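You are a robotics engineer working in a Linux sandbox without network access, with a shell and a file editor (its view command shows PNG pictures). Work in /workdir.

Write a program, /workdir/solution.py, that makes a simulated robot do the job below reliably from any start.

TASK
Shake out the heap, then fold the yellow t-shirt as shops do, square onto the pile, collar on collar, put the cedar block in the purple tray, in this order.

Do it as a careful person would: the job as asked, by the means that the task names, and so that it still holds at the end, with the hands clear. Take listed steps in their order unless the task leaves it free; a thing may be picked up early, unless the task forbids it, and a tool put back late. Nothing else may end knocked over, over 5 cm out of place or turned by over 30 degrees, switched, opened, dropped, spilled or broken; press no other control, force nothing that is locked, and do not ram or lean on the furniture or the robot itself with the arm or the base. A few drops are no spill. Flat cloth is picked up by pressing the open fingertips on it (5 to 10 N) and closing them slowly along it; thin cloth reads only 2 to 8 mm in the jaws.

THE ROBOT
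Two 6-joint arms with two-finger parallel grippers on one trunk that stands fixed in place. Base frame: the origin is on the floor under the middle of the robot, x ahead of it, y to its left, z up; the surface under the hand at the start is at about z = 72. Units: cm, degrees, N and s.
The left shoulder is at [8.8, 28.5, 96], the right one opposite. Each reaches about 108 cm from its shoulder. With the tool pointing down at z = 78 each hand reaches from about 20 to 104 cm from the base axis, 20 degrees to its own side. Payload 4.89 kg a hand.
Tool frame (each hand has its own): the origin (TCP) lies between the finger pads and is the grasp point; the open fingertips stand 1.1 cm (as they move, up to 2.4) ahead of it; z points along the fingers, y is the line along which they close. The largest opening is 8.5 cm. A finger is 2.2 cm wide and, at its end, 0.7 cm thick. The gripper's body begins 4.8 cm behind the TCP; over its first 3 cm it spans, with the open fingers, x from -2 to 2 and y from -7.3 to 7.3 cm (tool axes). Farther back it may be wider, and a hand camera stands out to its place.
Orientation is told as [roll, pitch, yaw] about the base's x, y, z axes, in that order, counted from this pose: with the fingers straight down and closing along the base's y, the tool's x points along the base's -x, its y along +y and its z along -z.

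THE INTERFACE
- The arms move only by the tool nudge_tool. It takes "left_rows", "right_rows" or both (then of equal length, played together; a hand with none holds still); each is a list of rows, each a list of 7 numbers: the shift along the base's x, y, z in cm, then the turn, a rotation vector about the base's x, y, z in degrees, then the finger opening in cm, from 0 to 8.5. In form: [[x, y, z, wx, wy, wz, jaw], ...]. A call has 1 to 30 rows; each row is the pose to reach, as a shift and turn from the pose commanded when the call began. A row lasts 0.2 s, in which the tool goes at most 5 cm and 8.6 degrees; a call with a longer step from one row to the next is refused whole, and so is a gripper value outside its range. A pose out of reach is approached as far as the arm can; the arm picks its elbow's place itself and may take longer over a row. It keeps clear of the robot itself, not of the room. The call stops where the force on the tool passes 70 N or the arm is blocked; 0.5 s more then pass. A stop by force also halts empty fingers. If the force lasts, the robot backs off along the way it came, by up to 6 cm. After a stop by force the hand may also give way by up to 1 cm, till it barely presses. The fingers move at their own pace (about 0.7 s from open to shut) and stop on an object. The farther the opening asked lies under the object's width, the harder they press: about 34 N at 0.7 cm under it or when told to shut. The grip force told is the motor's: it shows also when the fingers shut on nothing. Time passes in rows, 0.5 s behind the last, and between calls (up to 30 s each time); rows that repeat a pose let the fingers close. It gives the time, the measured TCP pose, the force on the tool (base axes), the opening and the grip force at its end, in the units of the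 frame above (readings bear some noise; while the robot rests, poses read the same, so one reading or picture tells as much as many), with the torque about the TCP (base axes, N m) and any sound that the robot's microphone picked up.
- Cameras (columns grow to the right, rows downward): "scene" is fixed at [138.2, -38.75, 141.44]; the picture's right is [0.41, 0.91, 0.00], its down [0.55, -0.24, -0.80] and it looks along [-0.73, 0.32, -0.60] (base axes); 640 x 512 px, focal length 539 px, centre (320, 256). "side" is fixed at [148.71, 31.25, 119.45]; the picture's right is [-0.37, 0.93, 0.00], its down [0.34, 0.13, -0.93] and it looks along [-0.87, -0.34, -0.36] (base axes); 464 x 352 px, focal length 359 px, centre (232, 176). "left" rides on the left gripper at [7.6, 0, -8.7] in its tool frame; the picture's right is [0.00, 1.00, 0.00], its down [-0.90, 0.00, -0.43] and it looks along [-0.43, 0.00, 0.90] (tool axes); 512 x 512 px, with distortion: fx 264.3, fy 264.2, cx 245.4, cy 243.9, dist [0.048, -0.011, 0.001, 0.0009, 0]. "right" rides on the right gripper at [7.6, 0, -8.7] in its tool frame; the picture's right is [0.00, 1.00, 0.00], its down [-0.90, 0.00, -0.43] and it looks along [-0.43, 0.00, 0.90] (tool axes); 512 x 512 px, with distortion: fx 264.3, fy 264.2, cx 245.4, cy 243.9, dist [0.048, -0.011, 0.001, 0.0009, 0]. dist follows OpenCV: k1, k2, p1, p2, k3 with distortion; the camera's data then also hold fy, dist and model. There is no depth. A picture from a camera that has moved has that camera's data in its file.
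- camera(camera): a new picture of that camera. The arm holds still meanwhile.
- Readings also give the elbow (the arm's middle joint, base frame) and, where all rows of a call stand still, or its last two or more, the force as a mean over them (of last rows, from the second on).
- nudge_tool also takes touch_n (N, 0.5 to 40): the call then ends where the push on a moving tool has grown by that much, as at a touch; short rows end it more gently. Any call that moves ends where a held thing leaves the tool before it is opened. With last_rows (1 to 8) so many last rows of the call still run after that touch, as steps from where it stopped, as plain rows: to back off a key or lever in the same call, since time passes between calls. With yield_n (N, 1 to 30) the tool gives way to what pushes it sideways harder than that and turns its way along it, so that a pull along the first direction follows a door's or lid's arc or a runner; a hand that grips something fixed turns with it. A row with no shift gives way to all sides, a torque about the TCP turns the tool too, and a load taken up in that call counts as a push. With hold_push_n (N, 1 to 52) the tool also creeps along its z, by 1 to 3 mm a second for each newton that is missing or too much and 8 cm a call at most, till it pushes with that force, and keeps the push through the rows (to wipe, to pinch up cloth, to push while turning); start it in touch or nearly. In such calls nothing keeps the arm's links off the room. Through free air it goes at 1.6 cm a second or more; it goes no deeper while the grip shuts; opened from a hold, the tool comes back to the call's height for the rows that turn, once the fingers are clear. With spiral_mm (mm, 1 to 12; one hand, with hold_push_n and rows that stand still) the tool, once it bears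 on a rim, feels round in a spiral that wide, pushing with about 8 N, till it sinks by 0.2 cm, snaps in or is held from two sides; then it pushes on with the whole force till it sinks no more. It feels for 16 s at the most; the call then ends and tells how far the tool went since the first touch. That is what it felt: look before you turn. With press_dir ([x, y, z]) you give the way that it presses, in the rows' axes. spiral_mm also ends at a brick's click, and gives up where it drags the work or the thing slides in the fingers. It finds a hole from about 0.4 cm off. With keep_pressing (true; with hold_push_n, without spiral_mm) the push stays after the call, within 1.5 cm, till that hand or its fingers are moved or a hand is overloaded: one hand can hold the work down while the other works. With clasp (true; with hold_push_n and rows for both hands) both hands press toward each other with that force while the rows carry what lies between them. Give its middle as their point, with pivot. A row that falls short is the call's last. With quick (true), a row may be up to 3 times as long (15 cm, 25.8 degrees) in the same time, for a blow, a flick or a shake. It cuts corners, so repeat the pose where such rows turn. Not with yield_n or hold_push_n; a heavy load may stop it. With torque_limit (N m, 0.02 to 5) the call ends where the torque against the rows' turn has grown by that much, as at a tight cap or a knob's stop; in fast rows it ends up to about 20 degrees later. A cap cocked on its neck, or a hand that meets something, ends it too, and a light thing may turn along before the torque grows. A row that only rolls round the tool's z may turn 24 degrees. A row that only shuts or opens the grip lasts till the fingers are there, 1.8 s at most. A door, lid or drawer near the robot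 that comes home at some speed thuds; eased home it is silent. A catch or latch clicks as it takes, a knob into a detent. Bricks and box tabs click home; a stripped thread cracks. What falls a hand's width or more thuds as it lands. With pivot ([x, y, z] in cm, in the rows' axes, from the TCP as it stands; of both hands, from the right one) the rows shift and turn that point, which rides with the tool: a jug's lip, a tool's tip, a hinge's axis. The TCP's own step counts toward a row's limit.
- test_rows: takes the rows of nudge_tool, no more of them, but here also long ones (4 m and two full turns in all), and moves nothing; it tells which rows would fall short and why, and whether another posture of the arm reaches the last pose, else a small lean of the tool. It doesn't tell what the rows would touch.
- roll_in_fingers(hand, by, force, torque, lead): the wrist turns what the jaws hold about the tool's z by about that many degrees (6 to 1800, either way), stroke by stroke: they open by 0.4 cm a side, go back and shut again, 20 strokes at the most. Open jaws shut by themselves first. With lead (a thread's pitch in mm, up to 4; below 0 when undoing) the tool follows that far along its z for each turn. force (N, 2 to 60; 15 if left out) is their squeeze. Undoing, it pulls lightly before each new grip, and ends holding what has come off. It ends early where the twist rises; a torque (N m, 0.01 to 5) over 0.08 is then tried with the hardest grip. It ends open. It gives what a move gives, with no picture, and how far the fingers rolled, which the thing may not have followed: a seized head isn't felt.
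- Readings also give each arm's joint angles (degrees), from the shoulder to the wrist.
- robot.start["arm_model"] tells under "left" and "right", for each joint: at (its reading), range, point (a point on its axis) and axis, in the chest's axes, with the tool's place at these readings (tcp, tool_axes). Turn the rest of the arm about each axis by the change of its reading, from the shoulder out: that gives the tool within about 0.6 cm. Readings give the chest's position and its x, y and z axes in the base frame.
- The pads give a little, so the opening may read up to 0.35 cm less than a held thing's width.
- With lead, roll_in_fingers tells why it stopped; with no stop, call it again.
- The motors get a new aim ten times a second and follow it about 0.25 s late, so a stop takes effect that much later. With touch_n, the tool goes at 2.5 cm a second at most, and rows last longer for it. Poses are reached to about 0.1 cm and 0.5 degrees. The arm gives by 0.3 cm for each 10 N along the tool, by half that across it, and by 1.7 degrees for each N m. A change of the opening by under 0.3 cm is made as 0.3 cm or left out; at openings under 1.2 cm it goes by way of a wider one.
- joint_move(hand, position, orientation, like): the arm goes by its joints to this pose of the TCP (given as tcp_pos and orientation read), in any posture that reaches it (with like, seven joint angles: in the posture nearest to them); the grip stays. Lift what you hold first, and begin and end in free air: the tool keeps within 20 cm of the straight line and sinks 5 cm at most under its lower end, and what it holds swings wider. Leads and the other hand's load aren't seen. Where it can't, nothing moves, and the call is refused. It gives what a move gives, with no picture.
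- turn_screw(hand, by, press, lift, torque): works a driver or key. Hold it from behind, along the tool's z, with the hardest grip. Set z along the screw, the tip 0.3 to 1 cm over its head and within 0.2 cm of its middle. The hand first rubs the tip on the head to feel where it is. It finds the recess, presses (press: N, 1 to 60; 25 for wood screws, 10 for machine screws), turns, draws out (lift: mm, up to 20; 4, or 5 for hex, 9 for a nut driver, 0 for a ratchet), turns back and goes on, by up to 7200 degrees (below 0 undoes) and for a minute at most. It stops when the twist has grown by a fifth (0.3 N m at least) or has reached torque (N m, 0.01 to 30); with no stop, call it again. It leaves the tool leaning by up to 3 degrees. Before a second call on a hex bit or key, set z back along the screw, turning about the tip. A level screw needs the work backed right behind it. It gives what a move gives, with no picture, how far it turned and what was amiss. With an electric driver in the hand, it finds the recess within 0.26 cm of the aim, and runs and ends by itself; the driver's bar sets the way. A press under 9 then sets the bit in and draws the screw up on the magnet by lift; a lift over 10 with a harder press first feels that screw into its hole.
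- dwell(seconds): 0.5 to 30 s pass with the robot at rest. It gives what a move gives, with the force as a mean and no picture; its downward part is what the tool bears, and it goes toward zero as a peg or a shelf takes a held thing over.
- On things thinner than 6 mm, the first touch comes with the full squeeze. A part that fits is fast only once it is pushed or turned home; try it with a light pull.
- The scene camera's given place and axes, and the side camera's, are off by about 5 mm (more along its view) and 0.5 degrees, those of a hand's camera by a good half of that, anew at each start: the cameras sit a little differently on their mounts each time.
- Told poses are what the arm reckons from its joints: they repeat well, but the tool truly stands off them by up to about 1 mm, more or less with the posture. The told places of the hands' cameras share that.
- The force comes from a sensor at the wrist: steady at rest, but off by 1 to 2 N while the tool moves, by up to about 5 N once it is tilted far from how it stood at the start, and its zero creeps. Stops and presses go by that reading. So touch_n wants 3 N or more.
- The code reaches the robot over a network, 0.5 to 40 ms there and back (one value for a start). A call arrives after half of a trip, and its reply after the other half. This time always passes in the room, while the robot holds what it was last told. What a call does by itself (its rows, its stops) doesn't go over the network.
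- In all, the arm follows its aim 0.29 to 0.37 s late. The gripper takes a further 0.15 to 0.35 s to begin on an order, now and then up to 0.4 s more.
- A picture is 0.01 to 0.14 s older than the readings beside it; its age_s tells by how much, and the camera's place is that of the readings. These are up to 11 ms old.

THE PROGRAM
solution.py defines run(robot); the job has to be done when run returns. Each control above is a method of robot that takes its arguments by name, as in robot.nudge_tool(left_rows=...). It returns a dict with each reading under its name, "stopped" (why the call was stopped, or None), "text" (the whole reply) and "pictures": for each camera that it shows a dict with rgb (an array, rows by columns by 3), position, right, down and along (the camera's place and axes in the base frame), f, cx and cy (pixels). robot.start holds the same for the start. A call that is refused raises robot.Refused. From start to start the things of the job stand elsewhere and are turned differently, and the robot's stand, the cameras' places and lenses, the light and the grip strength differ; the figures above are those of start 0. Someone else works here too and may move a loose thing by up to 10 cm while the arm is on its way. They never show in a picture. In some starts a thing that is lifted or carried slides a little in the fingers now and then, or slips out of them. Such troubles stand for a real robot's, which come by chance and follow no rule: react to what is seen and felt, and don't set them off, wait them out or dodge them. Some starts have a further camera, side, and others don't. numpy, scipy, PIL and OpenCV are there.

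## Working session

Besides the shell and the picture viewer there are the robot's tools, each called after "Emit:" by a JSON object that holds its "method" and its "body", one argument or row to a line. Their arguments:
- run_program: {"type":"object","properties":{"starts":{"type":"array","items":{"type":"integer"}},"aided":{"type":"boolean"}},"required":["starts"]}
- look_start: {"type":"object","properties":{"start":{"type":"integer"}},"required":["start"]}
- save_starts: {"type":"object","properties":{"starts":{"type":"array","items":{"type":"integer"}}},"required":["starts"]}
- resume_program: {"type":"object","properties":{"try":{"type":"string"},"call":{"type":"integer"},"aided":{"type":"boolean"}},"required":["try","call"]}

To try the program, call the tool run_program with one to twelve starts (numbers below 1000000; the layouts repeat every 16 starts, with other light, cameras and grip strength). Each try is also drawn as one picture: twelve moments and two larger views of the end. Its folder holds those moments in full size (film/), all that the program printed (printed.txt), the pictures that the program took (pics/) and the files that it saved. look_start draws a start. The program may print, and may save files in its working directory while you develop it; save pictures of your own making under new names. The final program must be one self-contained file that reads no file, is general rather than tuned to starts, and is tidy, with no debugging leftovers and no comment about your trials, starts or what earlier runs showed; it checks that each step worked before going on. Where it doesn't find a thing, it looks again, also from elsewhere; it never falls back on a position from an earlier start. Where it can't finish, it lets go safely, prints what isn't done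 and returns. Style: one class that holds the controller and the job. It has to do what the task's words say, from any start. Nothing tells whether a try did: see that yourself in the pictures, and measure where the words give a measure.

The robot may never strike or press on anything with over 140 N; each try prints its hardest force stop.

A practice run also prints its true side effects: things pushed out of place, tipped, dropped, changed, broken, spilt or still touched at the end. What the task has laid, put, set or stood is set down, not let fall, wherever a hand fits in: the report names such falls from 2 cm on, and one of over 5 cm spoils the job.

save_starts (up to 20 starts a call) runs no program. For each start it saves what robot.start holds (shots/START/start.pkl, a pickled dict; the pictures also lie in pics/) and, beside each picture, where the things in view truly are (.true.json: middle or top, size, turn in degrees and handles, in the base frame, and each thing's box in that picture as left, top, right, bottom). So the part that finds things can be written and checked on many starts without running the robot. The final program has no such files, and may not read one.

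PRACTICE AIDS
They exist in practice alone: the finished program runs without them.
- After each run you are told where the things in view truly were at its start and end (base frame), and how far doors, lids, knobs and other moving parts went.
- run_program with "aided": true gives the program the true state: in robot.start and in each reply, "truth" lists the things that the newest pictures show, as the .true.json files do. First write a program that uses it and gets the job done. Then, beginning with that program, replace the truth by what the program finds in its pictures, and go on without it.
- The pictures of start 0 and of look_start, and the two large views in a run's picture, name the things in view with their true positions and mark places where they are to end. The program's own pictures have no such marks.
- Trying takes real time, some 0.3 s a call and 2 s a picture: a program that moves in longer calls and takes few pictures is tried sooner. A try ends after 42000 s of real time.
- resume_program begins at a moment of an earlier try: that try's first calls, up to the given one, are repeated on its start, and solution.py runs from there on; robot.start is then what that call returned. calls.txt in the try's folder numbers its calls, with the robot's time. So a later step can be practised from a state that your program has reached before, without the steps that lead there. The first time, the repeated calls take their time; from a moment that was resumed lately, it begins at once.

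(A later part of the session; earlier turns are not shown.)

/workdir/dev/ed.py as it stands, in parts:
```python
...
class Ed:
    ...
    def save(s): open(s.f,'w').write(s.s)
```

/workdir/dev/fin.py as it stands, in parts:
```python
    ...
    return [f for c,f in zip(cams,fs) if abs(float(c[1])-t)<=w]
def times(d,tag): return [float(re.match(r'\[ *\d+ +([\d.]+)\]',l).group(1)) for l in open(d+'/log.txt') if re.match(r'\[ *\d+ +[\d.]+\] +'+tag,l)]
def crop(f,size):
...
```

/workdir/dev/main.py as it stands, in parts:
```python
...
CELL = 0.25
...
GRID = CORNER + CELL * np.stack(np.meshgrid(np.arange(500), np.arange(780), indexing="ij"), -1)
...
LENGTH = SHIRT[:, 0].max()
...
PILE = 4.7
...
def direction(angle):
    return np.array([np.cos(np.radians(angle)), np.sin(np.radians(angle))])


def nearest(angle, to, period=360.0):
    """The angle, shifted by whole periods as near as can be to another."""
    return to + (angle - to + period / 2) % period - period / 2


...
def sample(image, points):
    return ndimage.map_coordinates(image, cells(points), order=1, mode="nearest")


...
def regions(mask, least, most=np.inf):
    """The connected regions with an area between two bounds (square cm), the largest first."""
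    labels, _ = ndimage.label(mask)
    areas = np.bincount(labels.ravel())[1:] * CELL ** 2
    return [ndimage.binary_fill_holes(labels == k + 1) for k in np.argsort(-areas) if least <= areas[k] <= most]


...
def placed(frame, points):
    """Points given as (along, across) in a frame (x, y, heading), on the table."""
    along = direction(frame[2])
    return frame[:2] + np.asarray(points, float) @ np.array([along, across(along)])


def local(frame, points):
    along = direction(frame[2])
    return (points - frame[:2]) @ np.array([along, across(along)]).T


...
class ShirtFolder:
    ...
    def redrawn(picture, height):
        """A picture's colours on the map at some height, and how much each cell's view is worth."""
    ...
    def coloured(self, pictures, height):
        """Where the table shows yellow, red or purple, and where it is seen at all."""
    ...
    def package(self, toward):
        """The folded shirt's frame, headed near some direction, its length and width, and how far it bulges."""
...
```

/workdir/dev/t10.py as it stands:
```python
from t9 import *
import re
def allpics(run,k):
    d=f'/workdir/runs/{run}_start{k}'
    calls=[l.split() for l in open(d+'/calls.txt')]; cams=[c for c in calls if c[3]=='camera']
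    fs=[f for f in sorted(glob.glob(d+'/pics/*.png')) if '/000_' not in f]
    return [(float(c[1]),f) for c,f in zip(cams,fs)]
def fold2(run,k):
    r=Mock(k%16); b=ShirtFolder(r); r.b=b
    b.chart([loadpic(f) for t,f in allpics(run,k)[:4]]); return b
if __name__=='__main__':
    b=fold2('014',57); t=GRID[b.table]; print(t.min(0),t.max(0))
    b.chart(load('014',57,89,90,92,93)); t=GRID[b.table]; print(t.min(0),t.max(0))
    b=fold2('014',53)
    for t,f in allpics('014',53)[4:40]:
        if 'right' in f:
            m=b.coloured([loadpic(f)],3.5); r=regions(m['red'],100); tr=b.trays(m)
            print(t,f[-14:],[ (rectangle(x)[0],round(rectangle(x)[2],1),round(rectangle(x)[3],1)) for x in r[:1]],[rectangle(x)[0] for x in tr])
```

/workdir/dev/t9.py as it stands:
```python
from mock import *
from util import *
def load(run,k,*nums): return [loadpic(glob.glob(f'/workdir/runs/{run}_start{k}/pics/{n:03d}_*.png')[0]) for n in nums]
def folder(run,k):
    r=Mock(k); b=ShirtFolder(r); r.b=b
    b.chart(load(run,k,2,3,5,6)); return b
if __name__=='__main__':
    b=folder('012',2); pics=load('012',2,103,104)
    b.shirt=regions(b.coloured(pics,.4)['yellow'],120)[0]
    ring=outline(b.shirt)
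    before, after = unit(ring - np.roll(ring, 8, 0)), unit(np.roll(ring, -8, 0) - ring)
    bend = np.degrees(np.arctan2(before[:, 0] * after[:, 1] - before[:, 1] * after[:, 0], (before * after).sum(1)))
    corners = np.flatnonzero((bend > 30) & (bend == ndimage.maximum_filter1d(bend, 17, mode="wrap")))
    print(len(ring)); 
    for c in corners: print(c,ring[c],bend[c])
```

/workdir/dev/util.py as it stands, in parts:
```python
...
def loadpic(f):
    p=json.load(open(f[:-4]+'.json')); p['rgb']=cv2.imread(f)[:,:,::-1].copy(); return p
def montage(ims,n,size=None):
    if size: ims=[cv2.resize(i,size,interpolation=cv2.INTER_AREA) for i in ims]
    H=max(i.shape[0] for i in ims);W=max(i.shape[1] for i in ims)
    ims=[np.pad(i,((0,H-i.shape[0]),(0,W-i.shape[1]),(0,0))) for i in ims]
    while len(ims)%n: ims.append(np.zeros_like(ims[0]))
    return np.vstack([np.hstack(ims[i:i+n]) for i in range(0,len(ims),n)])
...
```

```bash
cd /workdir/dev && cat > t11.py <<'EOF'
from t10 import *
import ast
ims=[]; recs=[]
for run in ('013','014'):
  for d in sorted(glob.glob(f'/workdir/runs/{run}_start*'),key=lambda d:int(d.split('start')[1])):
    k=int(d.split('start')[1]); b=fold2(run,k); P=allpics(run,k); L=open(d+'/log.txt').read().split('\n')
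    for i,l in enumerate(L):
        m=re.match(r'\[ *\d+ +([\d.]+)\] flat (\[.*?\]) (.*)',l)
        if not m: continue
        t=float(m.group(1)); fr=np.array(ast.literal_eval(m.group(2))); vals=list(map(float,m.group(3).split()))
        if vals[0]>3: continue
        pics=[loadpic(f) for tt,f in P if abs(tt-t)<.25][-2:]
        b.shirt=regions(b.coloured(pics,.4)['yellow'],120)[0]
        pts=local(fr,GRID[b.shirt]); ar=[np.sum((pts[:,0]>20)&(s*pts[:,1]>16.3))*CELL**2 for s in (1,-1)]
        final=any('take' in x for x in L[i+1:i+3])
        recs.append((run,k,t,final,vals,ar))
        if final:
            along,side=np.meshgrid(np.arange(46,18,-.15),np.arange(26,-26,-.15),indexing='ij')
            r0,w0=b.redrawn(pics[0],.4); r1,w1=b.redrawn(pics[1],.4); rgb=np.where((w1>w0)[...,None],r1,r0)
            im=np.dstack([sample(rgb[...,c],placed(fr,np.dstack([along,side]))) for c in range(3)]).clip(0,255).astype(np.uint8).copy()
            cv2.putText(im,f'{k} {ar[0]:.0f} {ar[1]:.0f}',(120,170),0,.6,(0,0,255),2); ims.append(im)
for r in recs: print(r[0],r[1],r[2],'FINAL' if r[3] else '     ',r[4],np.round(r[5]))
save('o.png',montage(ims,5))
EOF
python t11.py
```

```text
013 16 87.5       [1.92, -0.27, -1.36, 43.98] [25. 42.]
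013 16 119.8 FINAL [1.38, -0.35, -5.71, 43.47] [20. 70.]
013 17 86.2       [1.21, -1.91, -0.88, 43.0] [48. 31.]
013 17 115.3 FINAL [1.52, -1.23, -0.81, 43.31] [43. 30.]
013 18 84.2       [1.91, 0.62, -1.76, 43.93] [18. 45.]
013 18 118.3 FINAL [1.77, -1.95, -4.85, 43.96] [28. 61.]
013 19 68.9       [1.69, -1.95, -1.8, 43.49] [46. 35.]
013 19 99.2 FINAL [1.37, -1.26, -1.23, 43.58] [41. 36.]
013 20 84.5       [0.83, -0.71, -2.67, 42.71] [25. 49.]
013 20 116.2 FINAL [0.99, -1.35, -1.68, 42.78] [36. 37.]
013 21 89.2       [1.07, -0.64, -0.71, 43.07] [30. 28.]
013 21 123.0 FINAL [1.07, -2.9, -5.0, 43.19] [34. 60.]
013 22 86.3       [1.89, -0.46, -1.32, 43.78] [29. 41.]
013 22 118.4 FINAL [1.9, -1.94, -5.14, 44.0] [26. 67.]
013 25 85.0       [1.09, -0.04, -1.92, 43.32] [23. 39.]
013 25 119.2 FINAL [1.6, -0.52, -2.43, 43.94] [21. 31.]
013 26 86.1       [0.95, -0.74, -3.51, 42.98] [24. 55.]
013 26 117.5 FINAL [0.84, -0.89, -2.95, 42.78] [29. 45.]
013 27 92.3       [1.35, -1.83, -2.17, 43.19] [38. 36.]
013 27 122.8 FINAL [1.3, -1.78, -2.03, 43.31] [37. 38.]
013 29 91.9       [1.04, -1.35, -2.59, 42.45] [33. 48.]
013 29 120.9       [1.31, -2.86, -3.23, 43.21] [41. 41.]
013 29 150.2 FINAL [1.24, -2.2, -1.7, 43.2] [48. 41.]
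013 30 88.7       [1.58, -2.3, -2.65, 43.5] [37. 44.]
013 30 122.6 FINAL [0.84, 0.04, -3.16, 42.97] [19. 47.]
014 32 82.7       [0.89, -0.73, -1.08, 42.67] [30. 36.]
014 32 114.7 FINAL [1.52, 1.75, -0.52, 43.52] [ 1. 18.]
014 32 231.0       [0.8, -2.61, -2.41, 43.11] [42. 49.]
014 32 262.8 FINAL [0.99, -2.23, -2.37, 43.44] [41. 45.]
014 34 82.9       [1.52, 0.65, -2.4, 43.5] [18. 52.]
014 34 116.2 FINAL [1.5, -1.8, -4.27, 43.79] [22. 54.]
014 35 69.2       [1.76, -2.5, -2.34, 43.32] [52. 33.]
014 35 99.2 FINAL [1.09, -1.74, -2.97, 43.17] [44. 51.]
014 37 82.6       [1.08, -0.72, -1.66, 43.25] [29. 40.]
014 37 113.8 FINAL [0.97, -1.79, -2.84, 43.41] [25. 36.]
014 41 85.3       [1.14, 0.05, -1.17, 43.04] [18. 36.]
014 41 117.6 FINAL [1.18, -1.11, -4.7, 43.38] [19. 58.]
014 43 89.1       [1.39, -1.94, -2.45, 43.34] [38. 48.]
014 43 121.0 FINAL [1.66, -0.91, -2.52, 43.71] [35. 48.]
014 50 85.1       [1.5, -0.46, -2.19, 43.48] [27. 46.]
014 50 117.7 FINAL [1.81, -4.0, -5.43, 44.16] [50. 69.]
014 53 88.2       [1.18, -1.3, -1.51, 43.21] [38. 32.]
014 53 119.2       [1.11, 2.87, -5.18, 43.3] [ 0. 64.]
014 53 144.3 FINAL [1.73, 0.95, -5.0, 42.47] [ 5. 59.]
014 53 204.1       [2.56, 0.85, -5.47, 42.24] [ 7. 66.]
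014 53 233.3       [1.3, -5.69, -0.15, 42.93] [76. 23.]
014 53 263.8 FINAL [1.24, -1.13, 0.14, 42.78] [39. 20.]
014 57 85.4       [0.86, -1.59, -0.96, 42.97] [44. 31.]
014 57 116.8 FINAL [0.87, 0.78, -4.84, 43.13] [ 7. 64.]
014 66 88.8       [0.94, -1.26, -1.45, 43.12] [35. 25.]
014 66 121.5 FINAL [1.02, -1.22, -4.87, 43.41] [21. 65.]
014 69 86.3       [1.29, -1.04, -0.87, 43.63] [27. 33.]
014 69 118.7 FINAL [1.68, -2.28, -4.47, 44.19] [35. 63.]
014 73 86.6       [1.41, -0.21, -1.27, 43.73] [28. 38.]
014 73 118.5 FINAL [1.39, -1.47, -1.31, 43.64] [24. 27.]
```

View /workdir/dev/o.png

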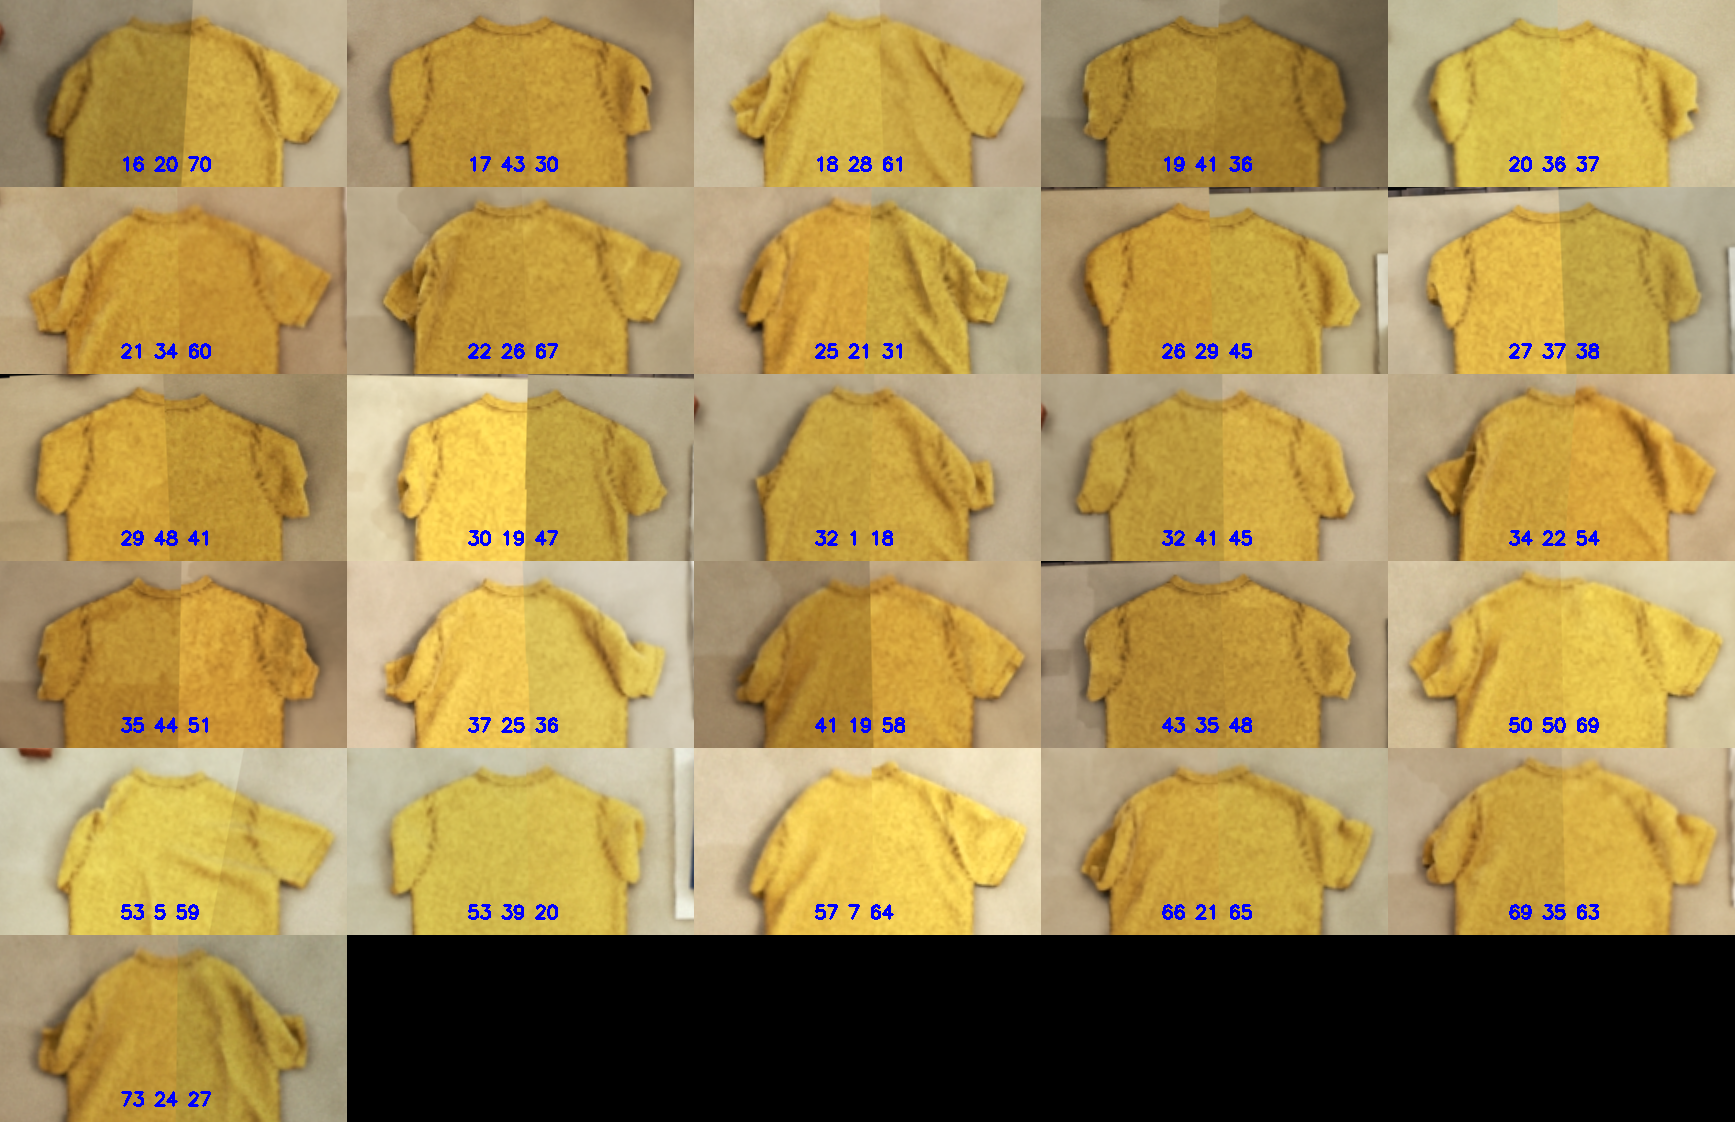

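```bash
cd /workdir/dev && sed -i 's|        final=any|        M=resampled(FLAT,.5); o=sample(depth_in(~b.shirt),placed(fr,M)); ar+=[10*o[(M[:,0]>22)\&(s*M[:,1]>0)].max() for s in (1,-1)]\n        final=any|' t11.py && python t11.py
```

```text
013 16 87.5       [1.92, -0.27, -1.36, 43.98] [25. 42. 17.  4.]
013 16 119.8 FINAL [1.38, -0.35, -5.71, 43.47] [20. 70. 18.  2.]
013 17 86.2       [1.21, -1.91, -0.88, 43.0] [48. 31.  1.  7.]
013 17 115.3 FINAL [1.52, -1.23, -0.81, 43.31] [43. 30.  2. 11.]
013 18 84.2       [1.91, 0.62, -1.76, 43.93] [18. 45. 20.  4.]
013 18 118.3 FINAL [1.77, -1.95, -4.85, 43.96] [28. 61. 15.  7.]
013 19 68.9       [1.69, -1.95, -1.8, 43.49] [46. 35.  4.  3.]
013 19 99.2 FINAL [1.37, -1.26, -1.23, 43.58] [41. 36.  7.  1.]
013 20 84.5       [0.83, -0.71, -2.67, 42.71] [25. 49. 14.  3.]
013 20 116.2 FINAL [0.99, -1.35, -1.68, 42.78] [36. 37.  5.  7.]
013 21 89.2       [1.07, -0.64, -0.71, 43.07] [30. 28. 12. 10.]
013 21 123.0 FINAL [1.07, -2.9, -5.0, 43.19] [34. 60. 24.  6.]
013 22 86.3       [1.89, -0.46, -1.32, 43.78] [29. 41. 11.  9.]
013 22 118.4 FINAL [1.9, -1.94, -5.14, 44.0] [26. 67. 15.  9.]
013 25 85.0       [1.09, -0.04, -1.92, 43.32] [23. 39. 17.  6.]
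013 25 119.2 FINAL [1.6, -0.52, -2.43, 43.94] [21. 31. 14. 14.]
013 26 86.1       [0.95, -0.74, -3.51, 42.98] [24. 55. 15.  2.]
013 26 117.5 FINAL [0.84, -0.89, -2.95, 42.78] [29. 45. 12.  4.]
013 27 92.3       [1.35, -1.83, -2.17, 43.19] [38. 36.  9.  7.]
013 27 122.8 FINAL [1.3, -1.78, -2.03, 43.31] [37. 38.  8. 10.]
013 29 91.9       [1.04, -1.35, -2.59, 42.45] [33. 48.  9.  3.]
013 29 120.9       [1.31, -2.86, -3.23, 43.21] [41. 41.  4.  8.]
013 29 150.2 FINAL [1.24, -2.2, -1.7, 43.2] [48. 41.  1.  3.]
013 30 88.7       [1.58, -2.3, -2.65, 43.5] [37. 44.  5.  1.]
013 30 122.6 FINAL [0.84, 0.04, -3.16, 42.97] [19. 47. 14.  1.]
014 32 82.7       [0.89, -0.73, -1.08, 42.67] [30. 36. 11.  5.]
014 32 114.7 FINAL [1.52, 1.75, -0.52, 43.52] [ 1. 18. 44. 27.]
014 32 231.0       [0.8, -2.61, -2.41, 43.11] [42. 49.  5.  3.]
014 32 262.8 FINAL [0.99, -2.23, -2.37, 43.44] [41. 45.  2.  3.]
014 34 82.9       [1.52, 0.65, -2.4, 43.5] [18. 52. 21.  1.]
014 34 116.2 FINAL [1.5, -1.8, -4.27, 43.79] [22. 54. 23.  3.]
014 35 69.2       [1.76, -2.5, -2.34, 43.32] [52. 33.  1. 10.]
014 35 99.2 FINAL [1.09, -1.74, -2.97, 43.17] [44. 51.  2.  0.]
014 37 82.6       [1.08, -0.72, -1.66, 43.25] [29. 40. 13.  7.]
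014 37 113.8 FINAL [0.97, -1.79, -2.84, 43.41] [25. 36. 26. 13.]
014 41 85.3       [1.14, 0.05, -1.17, 43.04] [18. 36. 22.  7.]
014 41 117.6 FINAL [1.18, -1.11, -4.7, 43.38] [19. 58. 27.  3.]
014 43 89.1       [1.39, -1.94, -2.45, 43.34] [38. 48. 12.  1.]
014 43 121.0 FINAL [1.66, -0.91, -2.52, 43.71] [35. 48. 10.  7.]
014 50 85.1       [1.5, -0.46, -2.19, 43.48] [27. 46. 15.  3.]
014 50 117.7 FINAL [1.81, -4.0, -5.43, 44.16] [50. 69.  4.  8.]
014 53 88.2       [1.18, -1.3, -1.51, 43.21] [38. 32.  7.  6.]
014 53 119.2       [1.11, 2.87, -5.18, 43.3] [ 0. 64. 57.  4.]
014 53 144.3 FINAL [1.73, 0.95, -5.0, 42.47] [ 5. 59. 35. 11.]
014 53 204.1       [2.56, 0.85, -5.47, 42.24] [ 7. 66. 38.  9.]
014 53 233.3       [1.3, -5.69, -0.15, 42.93] [76. 23. 10. 15.]
014 53 263.8 FINAL [1.24, -1.13, 0.14, 42.78] [39. 20.  5. 21.]
014 57 85.4       [0.86, -1.59, -0.96, 42.97] [44. 31.  1.  8.]
014 57 116.8 FINAL [0.87, 0.78, -4.84, 43.13] [ 7. 64. 40.  4.]
014 66 88.8       [0.94, -1.26, -1.45, 43.12] [35. 25.  5.  9.]
014 66 121.5 FINAL [1.02, -1.22, -4.87, 43.41] [21. 65. 20.  4.]
014 69 86.3       [1.29, -1.04, -0.87, 43.63] [27. 33. 15.  8.]
014 69 118.7 FINAL [1.68, -2.28, -4.47, 44.19] [35. 63.  5.  4.]
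014 73 86.6       [1.41, -0.21, -1.27, 43.73] [28. 38. 12.  4.]
014 73 118.5 FINAL [1.39, -1.47, -1.31, 43.64] [24. 27. 22. 17.]
```

```bash
cd /workdir && for d in runs/013_start* runs/014_start*; do echo "== $d $(grep -c gripped $d/log.txt) | $(grep found $d/log.txt | sed 's/.*found//' | cut -d']' -f1 | tr '\n' ' ') | $(grep ' pile \[' $d/log.txt | grep -v 'on pile' | sed 's/.*pile//' | cut -d']' -f1| tr '\n' ' ')"; done; grep -h '!' runs/01[34]_start*/log.txt | cut -c1-200
```

```text
== runs/013_start16 2 |  [84.2, -40.2  [82.2, 29.7  [84.2, -40.2  [62.0, 0.5  [84.2, -40.2  [84.6, -40.5  |  [67.1, -40.8, -178.1  [67.2, -40.8, -177.6 
== runs/013_start17 2 |  [46.4, 50.2  [48.8, -17.5  [46.4, 50.2  [62.4, 0.0  [46.4, 50.2  [46.5, 50.2  |  [63.1, 50.8, 2.8  [63.1, 50.9, 2.9 
== runs/013_start18 3 |  [94.4, -40.0  [92.2, 31.0  [94.2, -40.0  [62.0, 0.1  [94.4, -40.0  [94.2, -40.0  [56.4, -1.2  [94.2, -40.0  [94.5, -39.9  |  [77.2, -40.5, -178.0  [77.3, -40.4, -177.8 
== runs/013_start19 2 |  [37.6, 59.8  [38.0, -9.6  [37.8, 59.9  [37.6, 59.8  [43.2, -11.1  [37.6, 59.8  [37.4, 59.5  |  [54.3, 60.4, 2.3  [54.5, 60.3, 2.6 
== runs/013_start20 2 |  [41.2, 45.6  [45.3, -25.7  [41.2, 45.6  [62.5, -0.2  [41.2, 45.5  [41.5, 45.6  |  [58.2, 46.0, 2.3  [57.9, 46.1, 2.0 
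== runs/013_start21 2 |  [94.8, -35.0  [89.0, 32.1  [94.9, -35.0  [61.9, 0.0  [94.8, -35.0  [95.8, -35.0  |  [77.8, -35.6, -177.4  [77.8, -35.6, -177.5 
== runs/013_start22 2 |  [94.5, -40.4  [92.8, 31.5  [94.4, -40.4  [62.0, -0.2  [94.4, -40.4  [94.4, -40.9  |  [77.3, -41.0, -177.7  [77.3, -41.0, -177.8 
== runs/013_start25 2 |  [98.2, -40.4  [96.0, 30.4  [98.3, -40.3  [62.0, 0.0  [98.2, -40.4  [98.5, -40.2  |  [81.2, -40.6, -179.0  [81.2, -40.5, -178.8 
== runs/013_start26 2 |  [61.0, 34.8  [66.0, -33.2  [61.2, 34.8  [62.2, -0.2  [61.1, 34.9  [61.6, 34.6  |  [78.0, 35.2, 2.0  [77.9, 35.3, 1.5 
== runs/013_start27 2 |  [61.1, 35.5  [61.2, -32.4  [61.1, 35.4  [62.0, 0.1  [61.1, 35.4  [61.5, 35.5  |  [77.8, 35.8, 1.5  [77.8, 35.7, 1.4 
== runs/013_start29 1 |  [41.1, 55.0  [41.8, -13.2  [41.1, 55.0  [41.9, 55.1  |  [57.9, 55.4, 1.5  [58.0, 55.4, 2.1 
== runs/013_start30 2 |  [60.6, 34.9  [63.4, -34.0  [60.9, 34.9  [61.8, -0.2  [60.6, 34.9  [61.4, 34.9  |  [77.3, 35.5, 2.3  [77.5, 35.4, 2.5 
== runs/014_start32 3 |  [84.4, -39.6  [82.3, 28.9  [84.4, -39.6  [84.2, -39.6  [75.0, 26.3  [84.4, -39.8  [62.0, -0.2  [84.2, -39.6  [84.4, -39.5  |  [67.3, -40.3, -177.6  [67.3, -40.3, -177.4  [67.3, -40.2, -177.5 
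== runs/014_start34 2 |  [94.8, -40.0  [92.1, 30.7  [94.6, -40.0  [62.0, -0.1  [94.6, -40.0  [95.5, -40.0  |  [77.5, -40.8, -178.0  [77.7, -40.6, -177.9 
== runs/014_start35 1 |  [37.7, 60.2  [37.9, -9.7  [37.9, 60.2  [37.9, 60.5  |  [54.5, 60.6, 2.3  [54.4, 60.8, 3.0 
== runs/014_start37 3 |  [94.5, -35.0  [88.9, 32.2  [94.5, -35.0  [62.0, 0.0  [94.5, -35.0  [94.5, -35.0  [66.5, 5.4  [94.5, -35.0  [95.1, -35.0  |  [77.4, -35.5, -178.1  [77.3, -35.5, -178.3 
== runs/014_start41 2 |  [98.2, -40.2  [95.5, 30.2  [98.2, -40.3  [61.9, -0.2  [98.1, -40.3  [98.9, -40.2  |  [81.0, -40.5, -178.9  [81.0, -40.5, -178.7 
== runs/014_start43 2 |  [60.6, 34.9  [61.0, -32.5  [60.8, 34.8  [61.8, -0.4  [60.6, 34.8  [61.1, 34.2  |  [77.4, 35.2, 1.6  [77.4, 35.2, 1.7 
== runs/014_start50 2 |  [94.4, -40.1  [92.3, 30.7  [94.4, -40.1  [61.9, 0.0  [94.4, -40.2  [94.5, -40.2  |  [77.3, -40.6, -178.3  [77.3, -40.7, -178.0 
== runs/014_start53 2 |  [92.8, -31.8  [88.4, 32.3  [92.8, -32.0  [62.0, 0.1  [92.8, -31.8  [93.5, -31.8  |  [77.1, -35.6, -178.1  [75.9, -32.4, -178.5  [75.7, -32.4, -178.7 
== runs/014_start57 0 |  |  [81.4, -40.5, -179.1 
== runs/014_start66 2 |  [94.6, -40.1  [92.1, 30.7  [94.6, -40.2  [62.0, -0.1  [94.6, -40.2  [95.2, -40.4  |  [77.5, -40.8, -178.7  [77.5, -40.8, -178.7 
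== runs/014_start69 2 |  [94.5, -35.4  [88.9, 32.2  [94.4, -35.4  [62.1, 0.0  [94.4, -35.4  [94.8, -35.8  |  [77.4, -35.7, -178.4  [77.3, -35.9, -178.1 
== runs/014_start73 2 |  [98.1, -40.6  [95.4, 30.8  [98.1, -40.6  [62.0, 0.2  [98.1, -40.6  [99.0, -40.9  |  [81.1, -40.8, -179.2  [81.0, -40.9, -179.6 
[ 1197 133.8]     ! left hand out of reach, approached as far as the arm can: row 10 (row 10: the arm would meet the other arm; short by 0.8 cm and 0.0 degrees)
[  927 101.4]     ! stops so far: 1 / stopped in row 9 (left hand): the arm was blocked (arm near the other arm); the commanded pose is now the measured one
[ 1009 106.6]     ! stops so far: 1
[ 1037 108.4]     ! stops so far: 1
[ 1083 111.8]     ! stops so far: 1
[ 1158 116.9]     ! stops so far: 1
[ 1182 119.1]     ! stops so far: 1
[ 1186 122.8]     ! stops so far: 1
[ 1193 126.4]     ! stops so far: 1
[ 1207 127.6]     ! stops so far: 1
[ 1222 128.7]     ! stops so far: 1
[ 1265 131.1]     ! stops so far: 1
[ 1331 134.8]     ! stops so far: 1
[ 1360 137.2]     ! stops so far: 1
[ 1363 140.0]     ! stops so far: 1
[ 1371 143.5]     ! stops so far: 1
[ 1388 144.7]     ! stops so far: 1
[ 1402 145.8]     ! stops so far: 1
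[ 1441 148.2]     ! stops so far: 1
[ 1501 151.9]     ! stops so far: 1
[ 1533 154.3]     ! stops so far: 1
[ 1536 157.8]     ! stops so far: 1
[ 1541 161.8]     ! stops so far: 1
[ 1552 163.0]     ! stops so far: 1
[ 1567 164.1]     ! stops so far: 1
[ 1605 166.5]     ! stops so far: 1
[ 1680 171.3]     ! stops so far: 1
[ 1709 173.6]     ! stops so far: 1
[ 1713 178.3]     ! stops so far: 1
[ 1718 180.9]     ! stops so far: 1
[ 1726 184.7]     ! stops so far: 1
[ 1747 185.9]     ! stops so far: 1
[ 1814 188.6]     ! stops so far: 1
[ 1880 192.3]     ! stops so far: 1
[ 1940 196.6]     ! stops so far: 1
[ 2004 200.7]     ! stops so far: 1
[ 2026 203.0]     ! stops so far: 1
[ 2031 207.7]     ! stops so far: 1
[ 2034 209.3]     ! stops so far: 1
[ 2036 211.2]     ! stops so far: 1
[ 2039 213.0]     ! stops so far: 1
[ 2040 214.9]     ! stops so far: 1
[ 2042 216.4]     ! stops so far: 1
[ 2046 219.2]     ! stops so far: 1
[ 2048 220.7]     ! stops so far: 1
[ 2049 222.2]     ! stops so far: 1
[ 2050 223.2]     ! stops so far: 1
[ 2053 226.5]     ! stops so far: 1
[ 2057 229.7]     ! stops so far: 1
[ 2060 232.3]     ! stops so far: 1
[ 2062 234.2]     ! stops so far: 1
[ 2064 235.6]     ! stops so far: 1
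[ 2067 238.9]     ! stops so far: 1
[ 2071 241.4]     ! stops so far: 1
[ 2073 242.9]     ! stops so far: 1
[ 2074 243.9]     ! stops so far: 1
[ 2075 245.6]     ! stops so far: 1
[ 2077 246.8]     ! stops so far: 1
[ 2079 248.6]     ! stops so far: 1
[ 1724 188.2]     ! left hand out of reach, approached as far as the arm can: row 6 (row 6: the arm would meet the other arm; short by 0.4 cm and 0.0 degrees)
```

```bash
cd /workdir/dev && python - <<'EOF'
import json,glob
for k in range(16):
    seen={}
    for f in glob.glob(f'/workdir/shots/{k}/pics/*.true.json'):
        j=json.load(open(f))
        for t in (j if isinstance(j,list) else j.get('things',j.values())):
            if isinstance(t,dict): seen[t.get('name')]=t
    print(k,[(n,t.get('middle',t.get('top')),t.get('size')) for n,t in seen.items() if n and ('red' in n or 'board' in n)])
EOF
cat > t12.py <<'EOF'
from t10 import *
import ast
def front(self, pictures, frame, height, wide):
        along, side = np.meshgrid(np.arange(LENGTH - 11, LENGTH, 0.1), np.arange(-9, 9, 0.1), indexing="ij")
        angles = np.radians(np.linspace(-60, 60, 25))
        scores = []
        for picture in pictures:
            light = sample(np.log(self.redrawn(picture, height)[0][..., :2].sum(2)), placed(frame, np.dstack([along, side])))
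            groove = ndimage.gaussian_filter(light, 7.0) - ndimage.gaussian_filter(light, 1.5)
            scores.append(max((round(1000*np.percentile(ndimage.map_coordinates(
                groove, [(11 - top - deep * np.cos(angles)) * 10, (9 + shift + half * np.sin(angles)) * 10], order=1), 35)),round(top,1),deep,half,round(shift,1))
                for top in np.arange(0.2, 2.7, 0.2) for deep in (4.6, 5.1, 5.6) for half in (4.5, 5.0, 5.5, 6.0)
                for shift in np.arange(-wide, wide+.1, 0.4)))
        return scores
for run in ('013','014'):
  for d in sorted(glob.glob(f'/workdir/runs/{run}_start*'),key=lambda d:int(d.split('start')[1])):
    k=int(d.split('start')[1]); b=fold2(run,k); P=allpics(run,k); L=open(d+'/log.txt').read().split('\n')
    for l in L:
        m=re.match(r'\[ *\d+ +([\d.]+)\] pile (\[.*?\]) (\[.*?\])',l)
        if m: b.pile=np.array(ast.literal_eval(m.group(2))); b.size=np.array(ast.literal_eval(m.group(3)))
        m=re.match(r'\[ *\d+ +([\d.]+)\] on pile',l)
        if m:
            t=float(m.group(1)); pics=[loadpic(f) for tt,f in P if abs(tt-t)<.25 and ('left' in f or 'right' in f)][:1]
            b.shirt=regions(b.coloured(pics,PILE+1.2)['yellow'],120)[0]
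            fr,size,hol=b.package(direction(b.pile[2]))
            f=np.append(placed(fr,(size[0]/2-LENGTH,0)),fr[2])
            print(run,k,size,round(hol,2),local(b.pile,fr[:2]),round(nearest(fr[2]-b.pile[2],0),1),[tuple(map(float,x)) for x in front(b,pics,f,PILE+1.6,2.0)])
EOF
python t12.py
```

```text
0 [('folded red t-shirt', None, [18.9, 22.9, 2.1])]
1 [('folded red t-shirt', None, [18.9, 22.9, 2.1]), ('order board', None, [23.0, 34.0, 3.0])]
2 []
3 [('folded red t-shirt', None, [18.9, 22.9, 2.1])]
4 [('folded red t-shirt', None, [18.9, 22.9, 2.1])]
5 [('folded red t-shirt', None, [18.9, 22.9, 2.1]), ('order board', None, [23.0, 34.0, 3.0])]
6 []
7 []
8 [('folded red t-shirt', None, [18.9, 22.9, 2.1]), ('order board', None, [23.0, 34.0, 3.0])]
9 [('folded red t-shirt', None, [18.9, 22.9, 2.1])]
10 []
11 [('order board', None, [23.0, 34.0, 3.0]), ('folded red t-shirt', None, [18.9, 22.9, 2.1])]
12 []
13 []
14 [('order board', None, [23.0, 34.0, 3.0]), ('folded red t-shirt', None, [18.9, 22.9, 2.1])]
15 []
013 16 [24.3 20.2] 0.32 [-1.6 -1. ] 12.2 [(74.0, 0.4, 5.6, 5.0, -1.6)]
013 17 [22.  19.8] 0.08 [0.9 0.2] 0.3 [(53.0, 0.2, 4.6, 5.0, -0.4)]
013 18 [21.2 20. ] 0.06 [-0.6  0.1] -0.6 [(50.0, 1.0, 5.6, 5.5, -0.8)]
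013 19 [22.6 19.6] 0.08 [ 0.5 -1.3] -1.8 [(54.0, 0.4, 4.6, 5.0, -0.0)]
013 20 [22.1 19.2] 0.07 [ 0.9 -0.3] -0.9 [(32.0, 0.4, 4.6, 5.5, -0.8)]
013 21 [21.3 18.7] 0.06 [-1.2  0.1] -1.3 [(41.0, 2.2, 4.6, 5.5, -0.8)]
013 22 [22.5 21. ] 0.12 [-2.  -0.3] 5.4 [(65.0, 0.4, 5.6, 4.5, -0.8)]
013 22 [22.9 20.6] 0.12 [-1.7 -0. ] 6.8 [(40.0, 1.0, 5.6, 4.5, -0.0)]
013 22 [22.7 20.5] 0.1 [-1.3  0.1] 7.0 [(58.0, 0.6, 5.6, 4.5, -0.0)]
013 25 [26.2 20.5] 0.2 [ 0.9 -3.2] 14.9 [(3.0, 2.0, 4.6, 5.5, -0.0)]
013 26 [21.5 18.5] 0.08 [ 1.1 -0.4] -4.2 [(26.0, 0.2, 4.6, 4.5, -0.4)]
013 27 [22.1 19.6] 0.09 [ 1.  -0.1] -0.1 [(14.0, 0.2, 4.6, 4.5, -1.6)]
013 29 [22.  19.5] 0.06 [0.8 0.1] 0.6 [(48.0, 0.2, 4.6, 5.0, -0.8)]
013 30 [22.1 19.8] 0.1 [ 0.9 -0.2] -0.7 [(49.0, 0.2, 4.6, 5.0, -1.6)]
014 32 [23.4 19. ] 0.08 [ 0.4 -0.2] -3.0 [(74.0, 1.0, 4.6, 5.0, -1.6)]
014 34 [24.3 20.3] 0.11 [-0.2  0.3] -1.9 [(72.0, 2.6, 4.6, 5.0, -0.8)]
014 35 [23.1 18.3] 0.07 [-1.1 -1.2] -2.2 [(56.0, 1.4, 4.6, 5.0, 0.4)]
014 37 [23.1 20.8] 0.13 [-0.3 -0.5] -4.4 [(55.0, 2.0, 5.1, 5.0, 0.4)]
014 41 [24.6 19.4] 0.07 [1.1 0.8] 4.2 [(89.0, 0.4, 5.1, 5.5, -0.8)]
014 43 [23.4 19.4] 0.12 [-0.6  0.2] 1.3 [(59.0, 0.6, 5.1, 5.5, -1.2)]
014 50 [23.8 20.7] 0.12 [1.4 1.4] 3.5 [(54.0, 0.4, 5.6, 5.0, 0.8)]
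014 53 [23.3 19. ] 0.11 [1.  0.2] -2.8 [(44.0, 0.4, 5.1, 5.0, -0.8)]
014 66 [23.9 19. ] 0.12 [1.1 1.1] 2.1 [(112.0, 0.2, 5.1, 4.5, 1.6)]
014 69 [23.8 18.8] 0.11 [-0.7 -0.3] -0.9 [(51.0, 1.8, 5.1, 5.0, -1.2)]
014 73 [24.  20.5] 0.14 [1.3 1.1] 7.4 [(25.0, 0.4, 5.1, 4.5, 1.6)]
```

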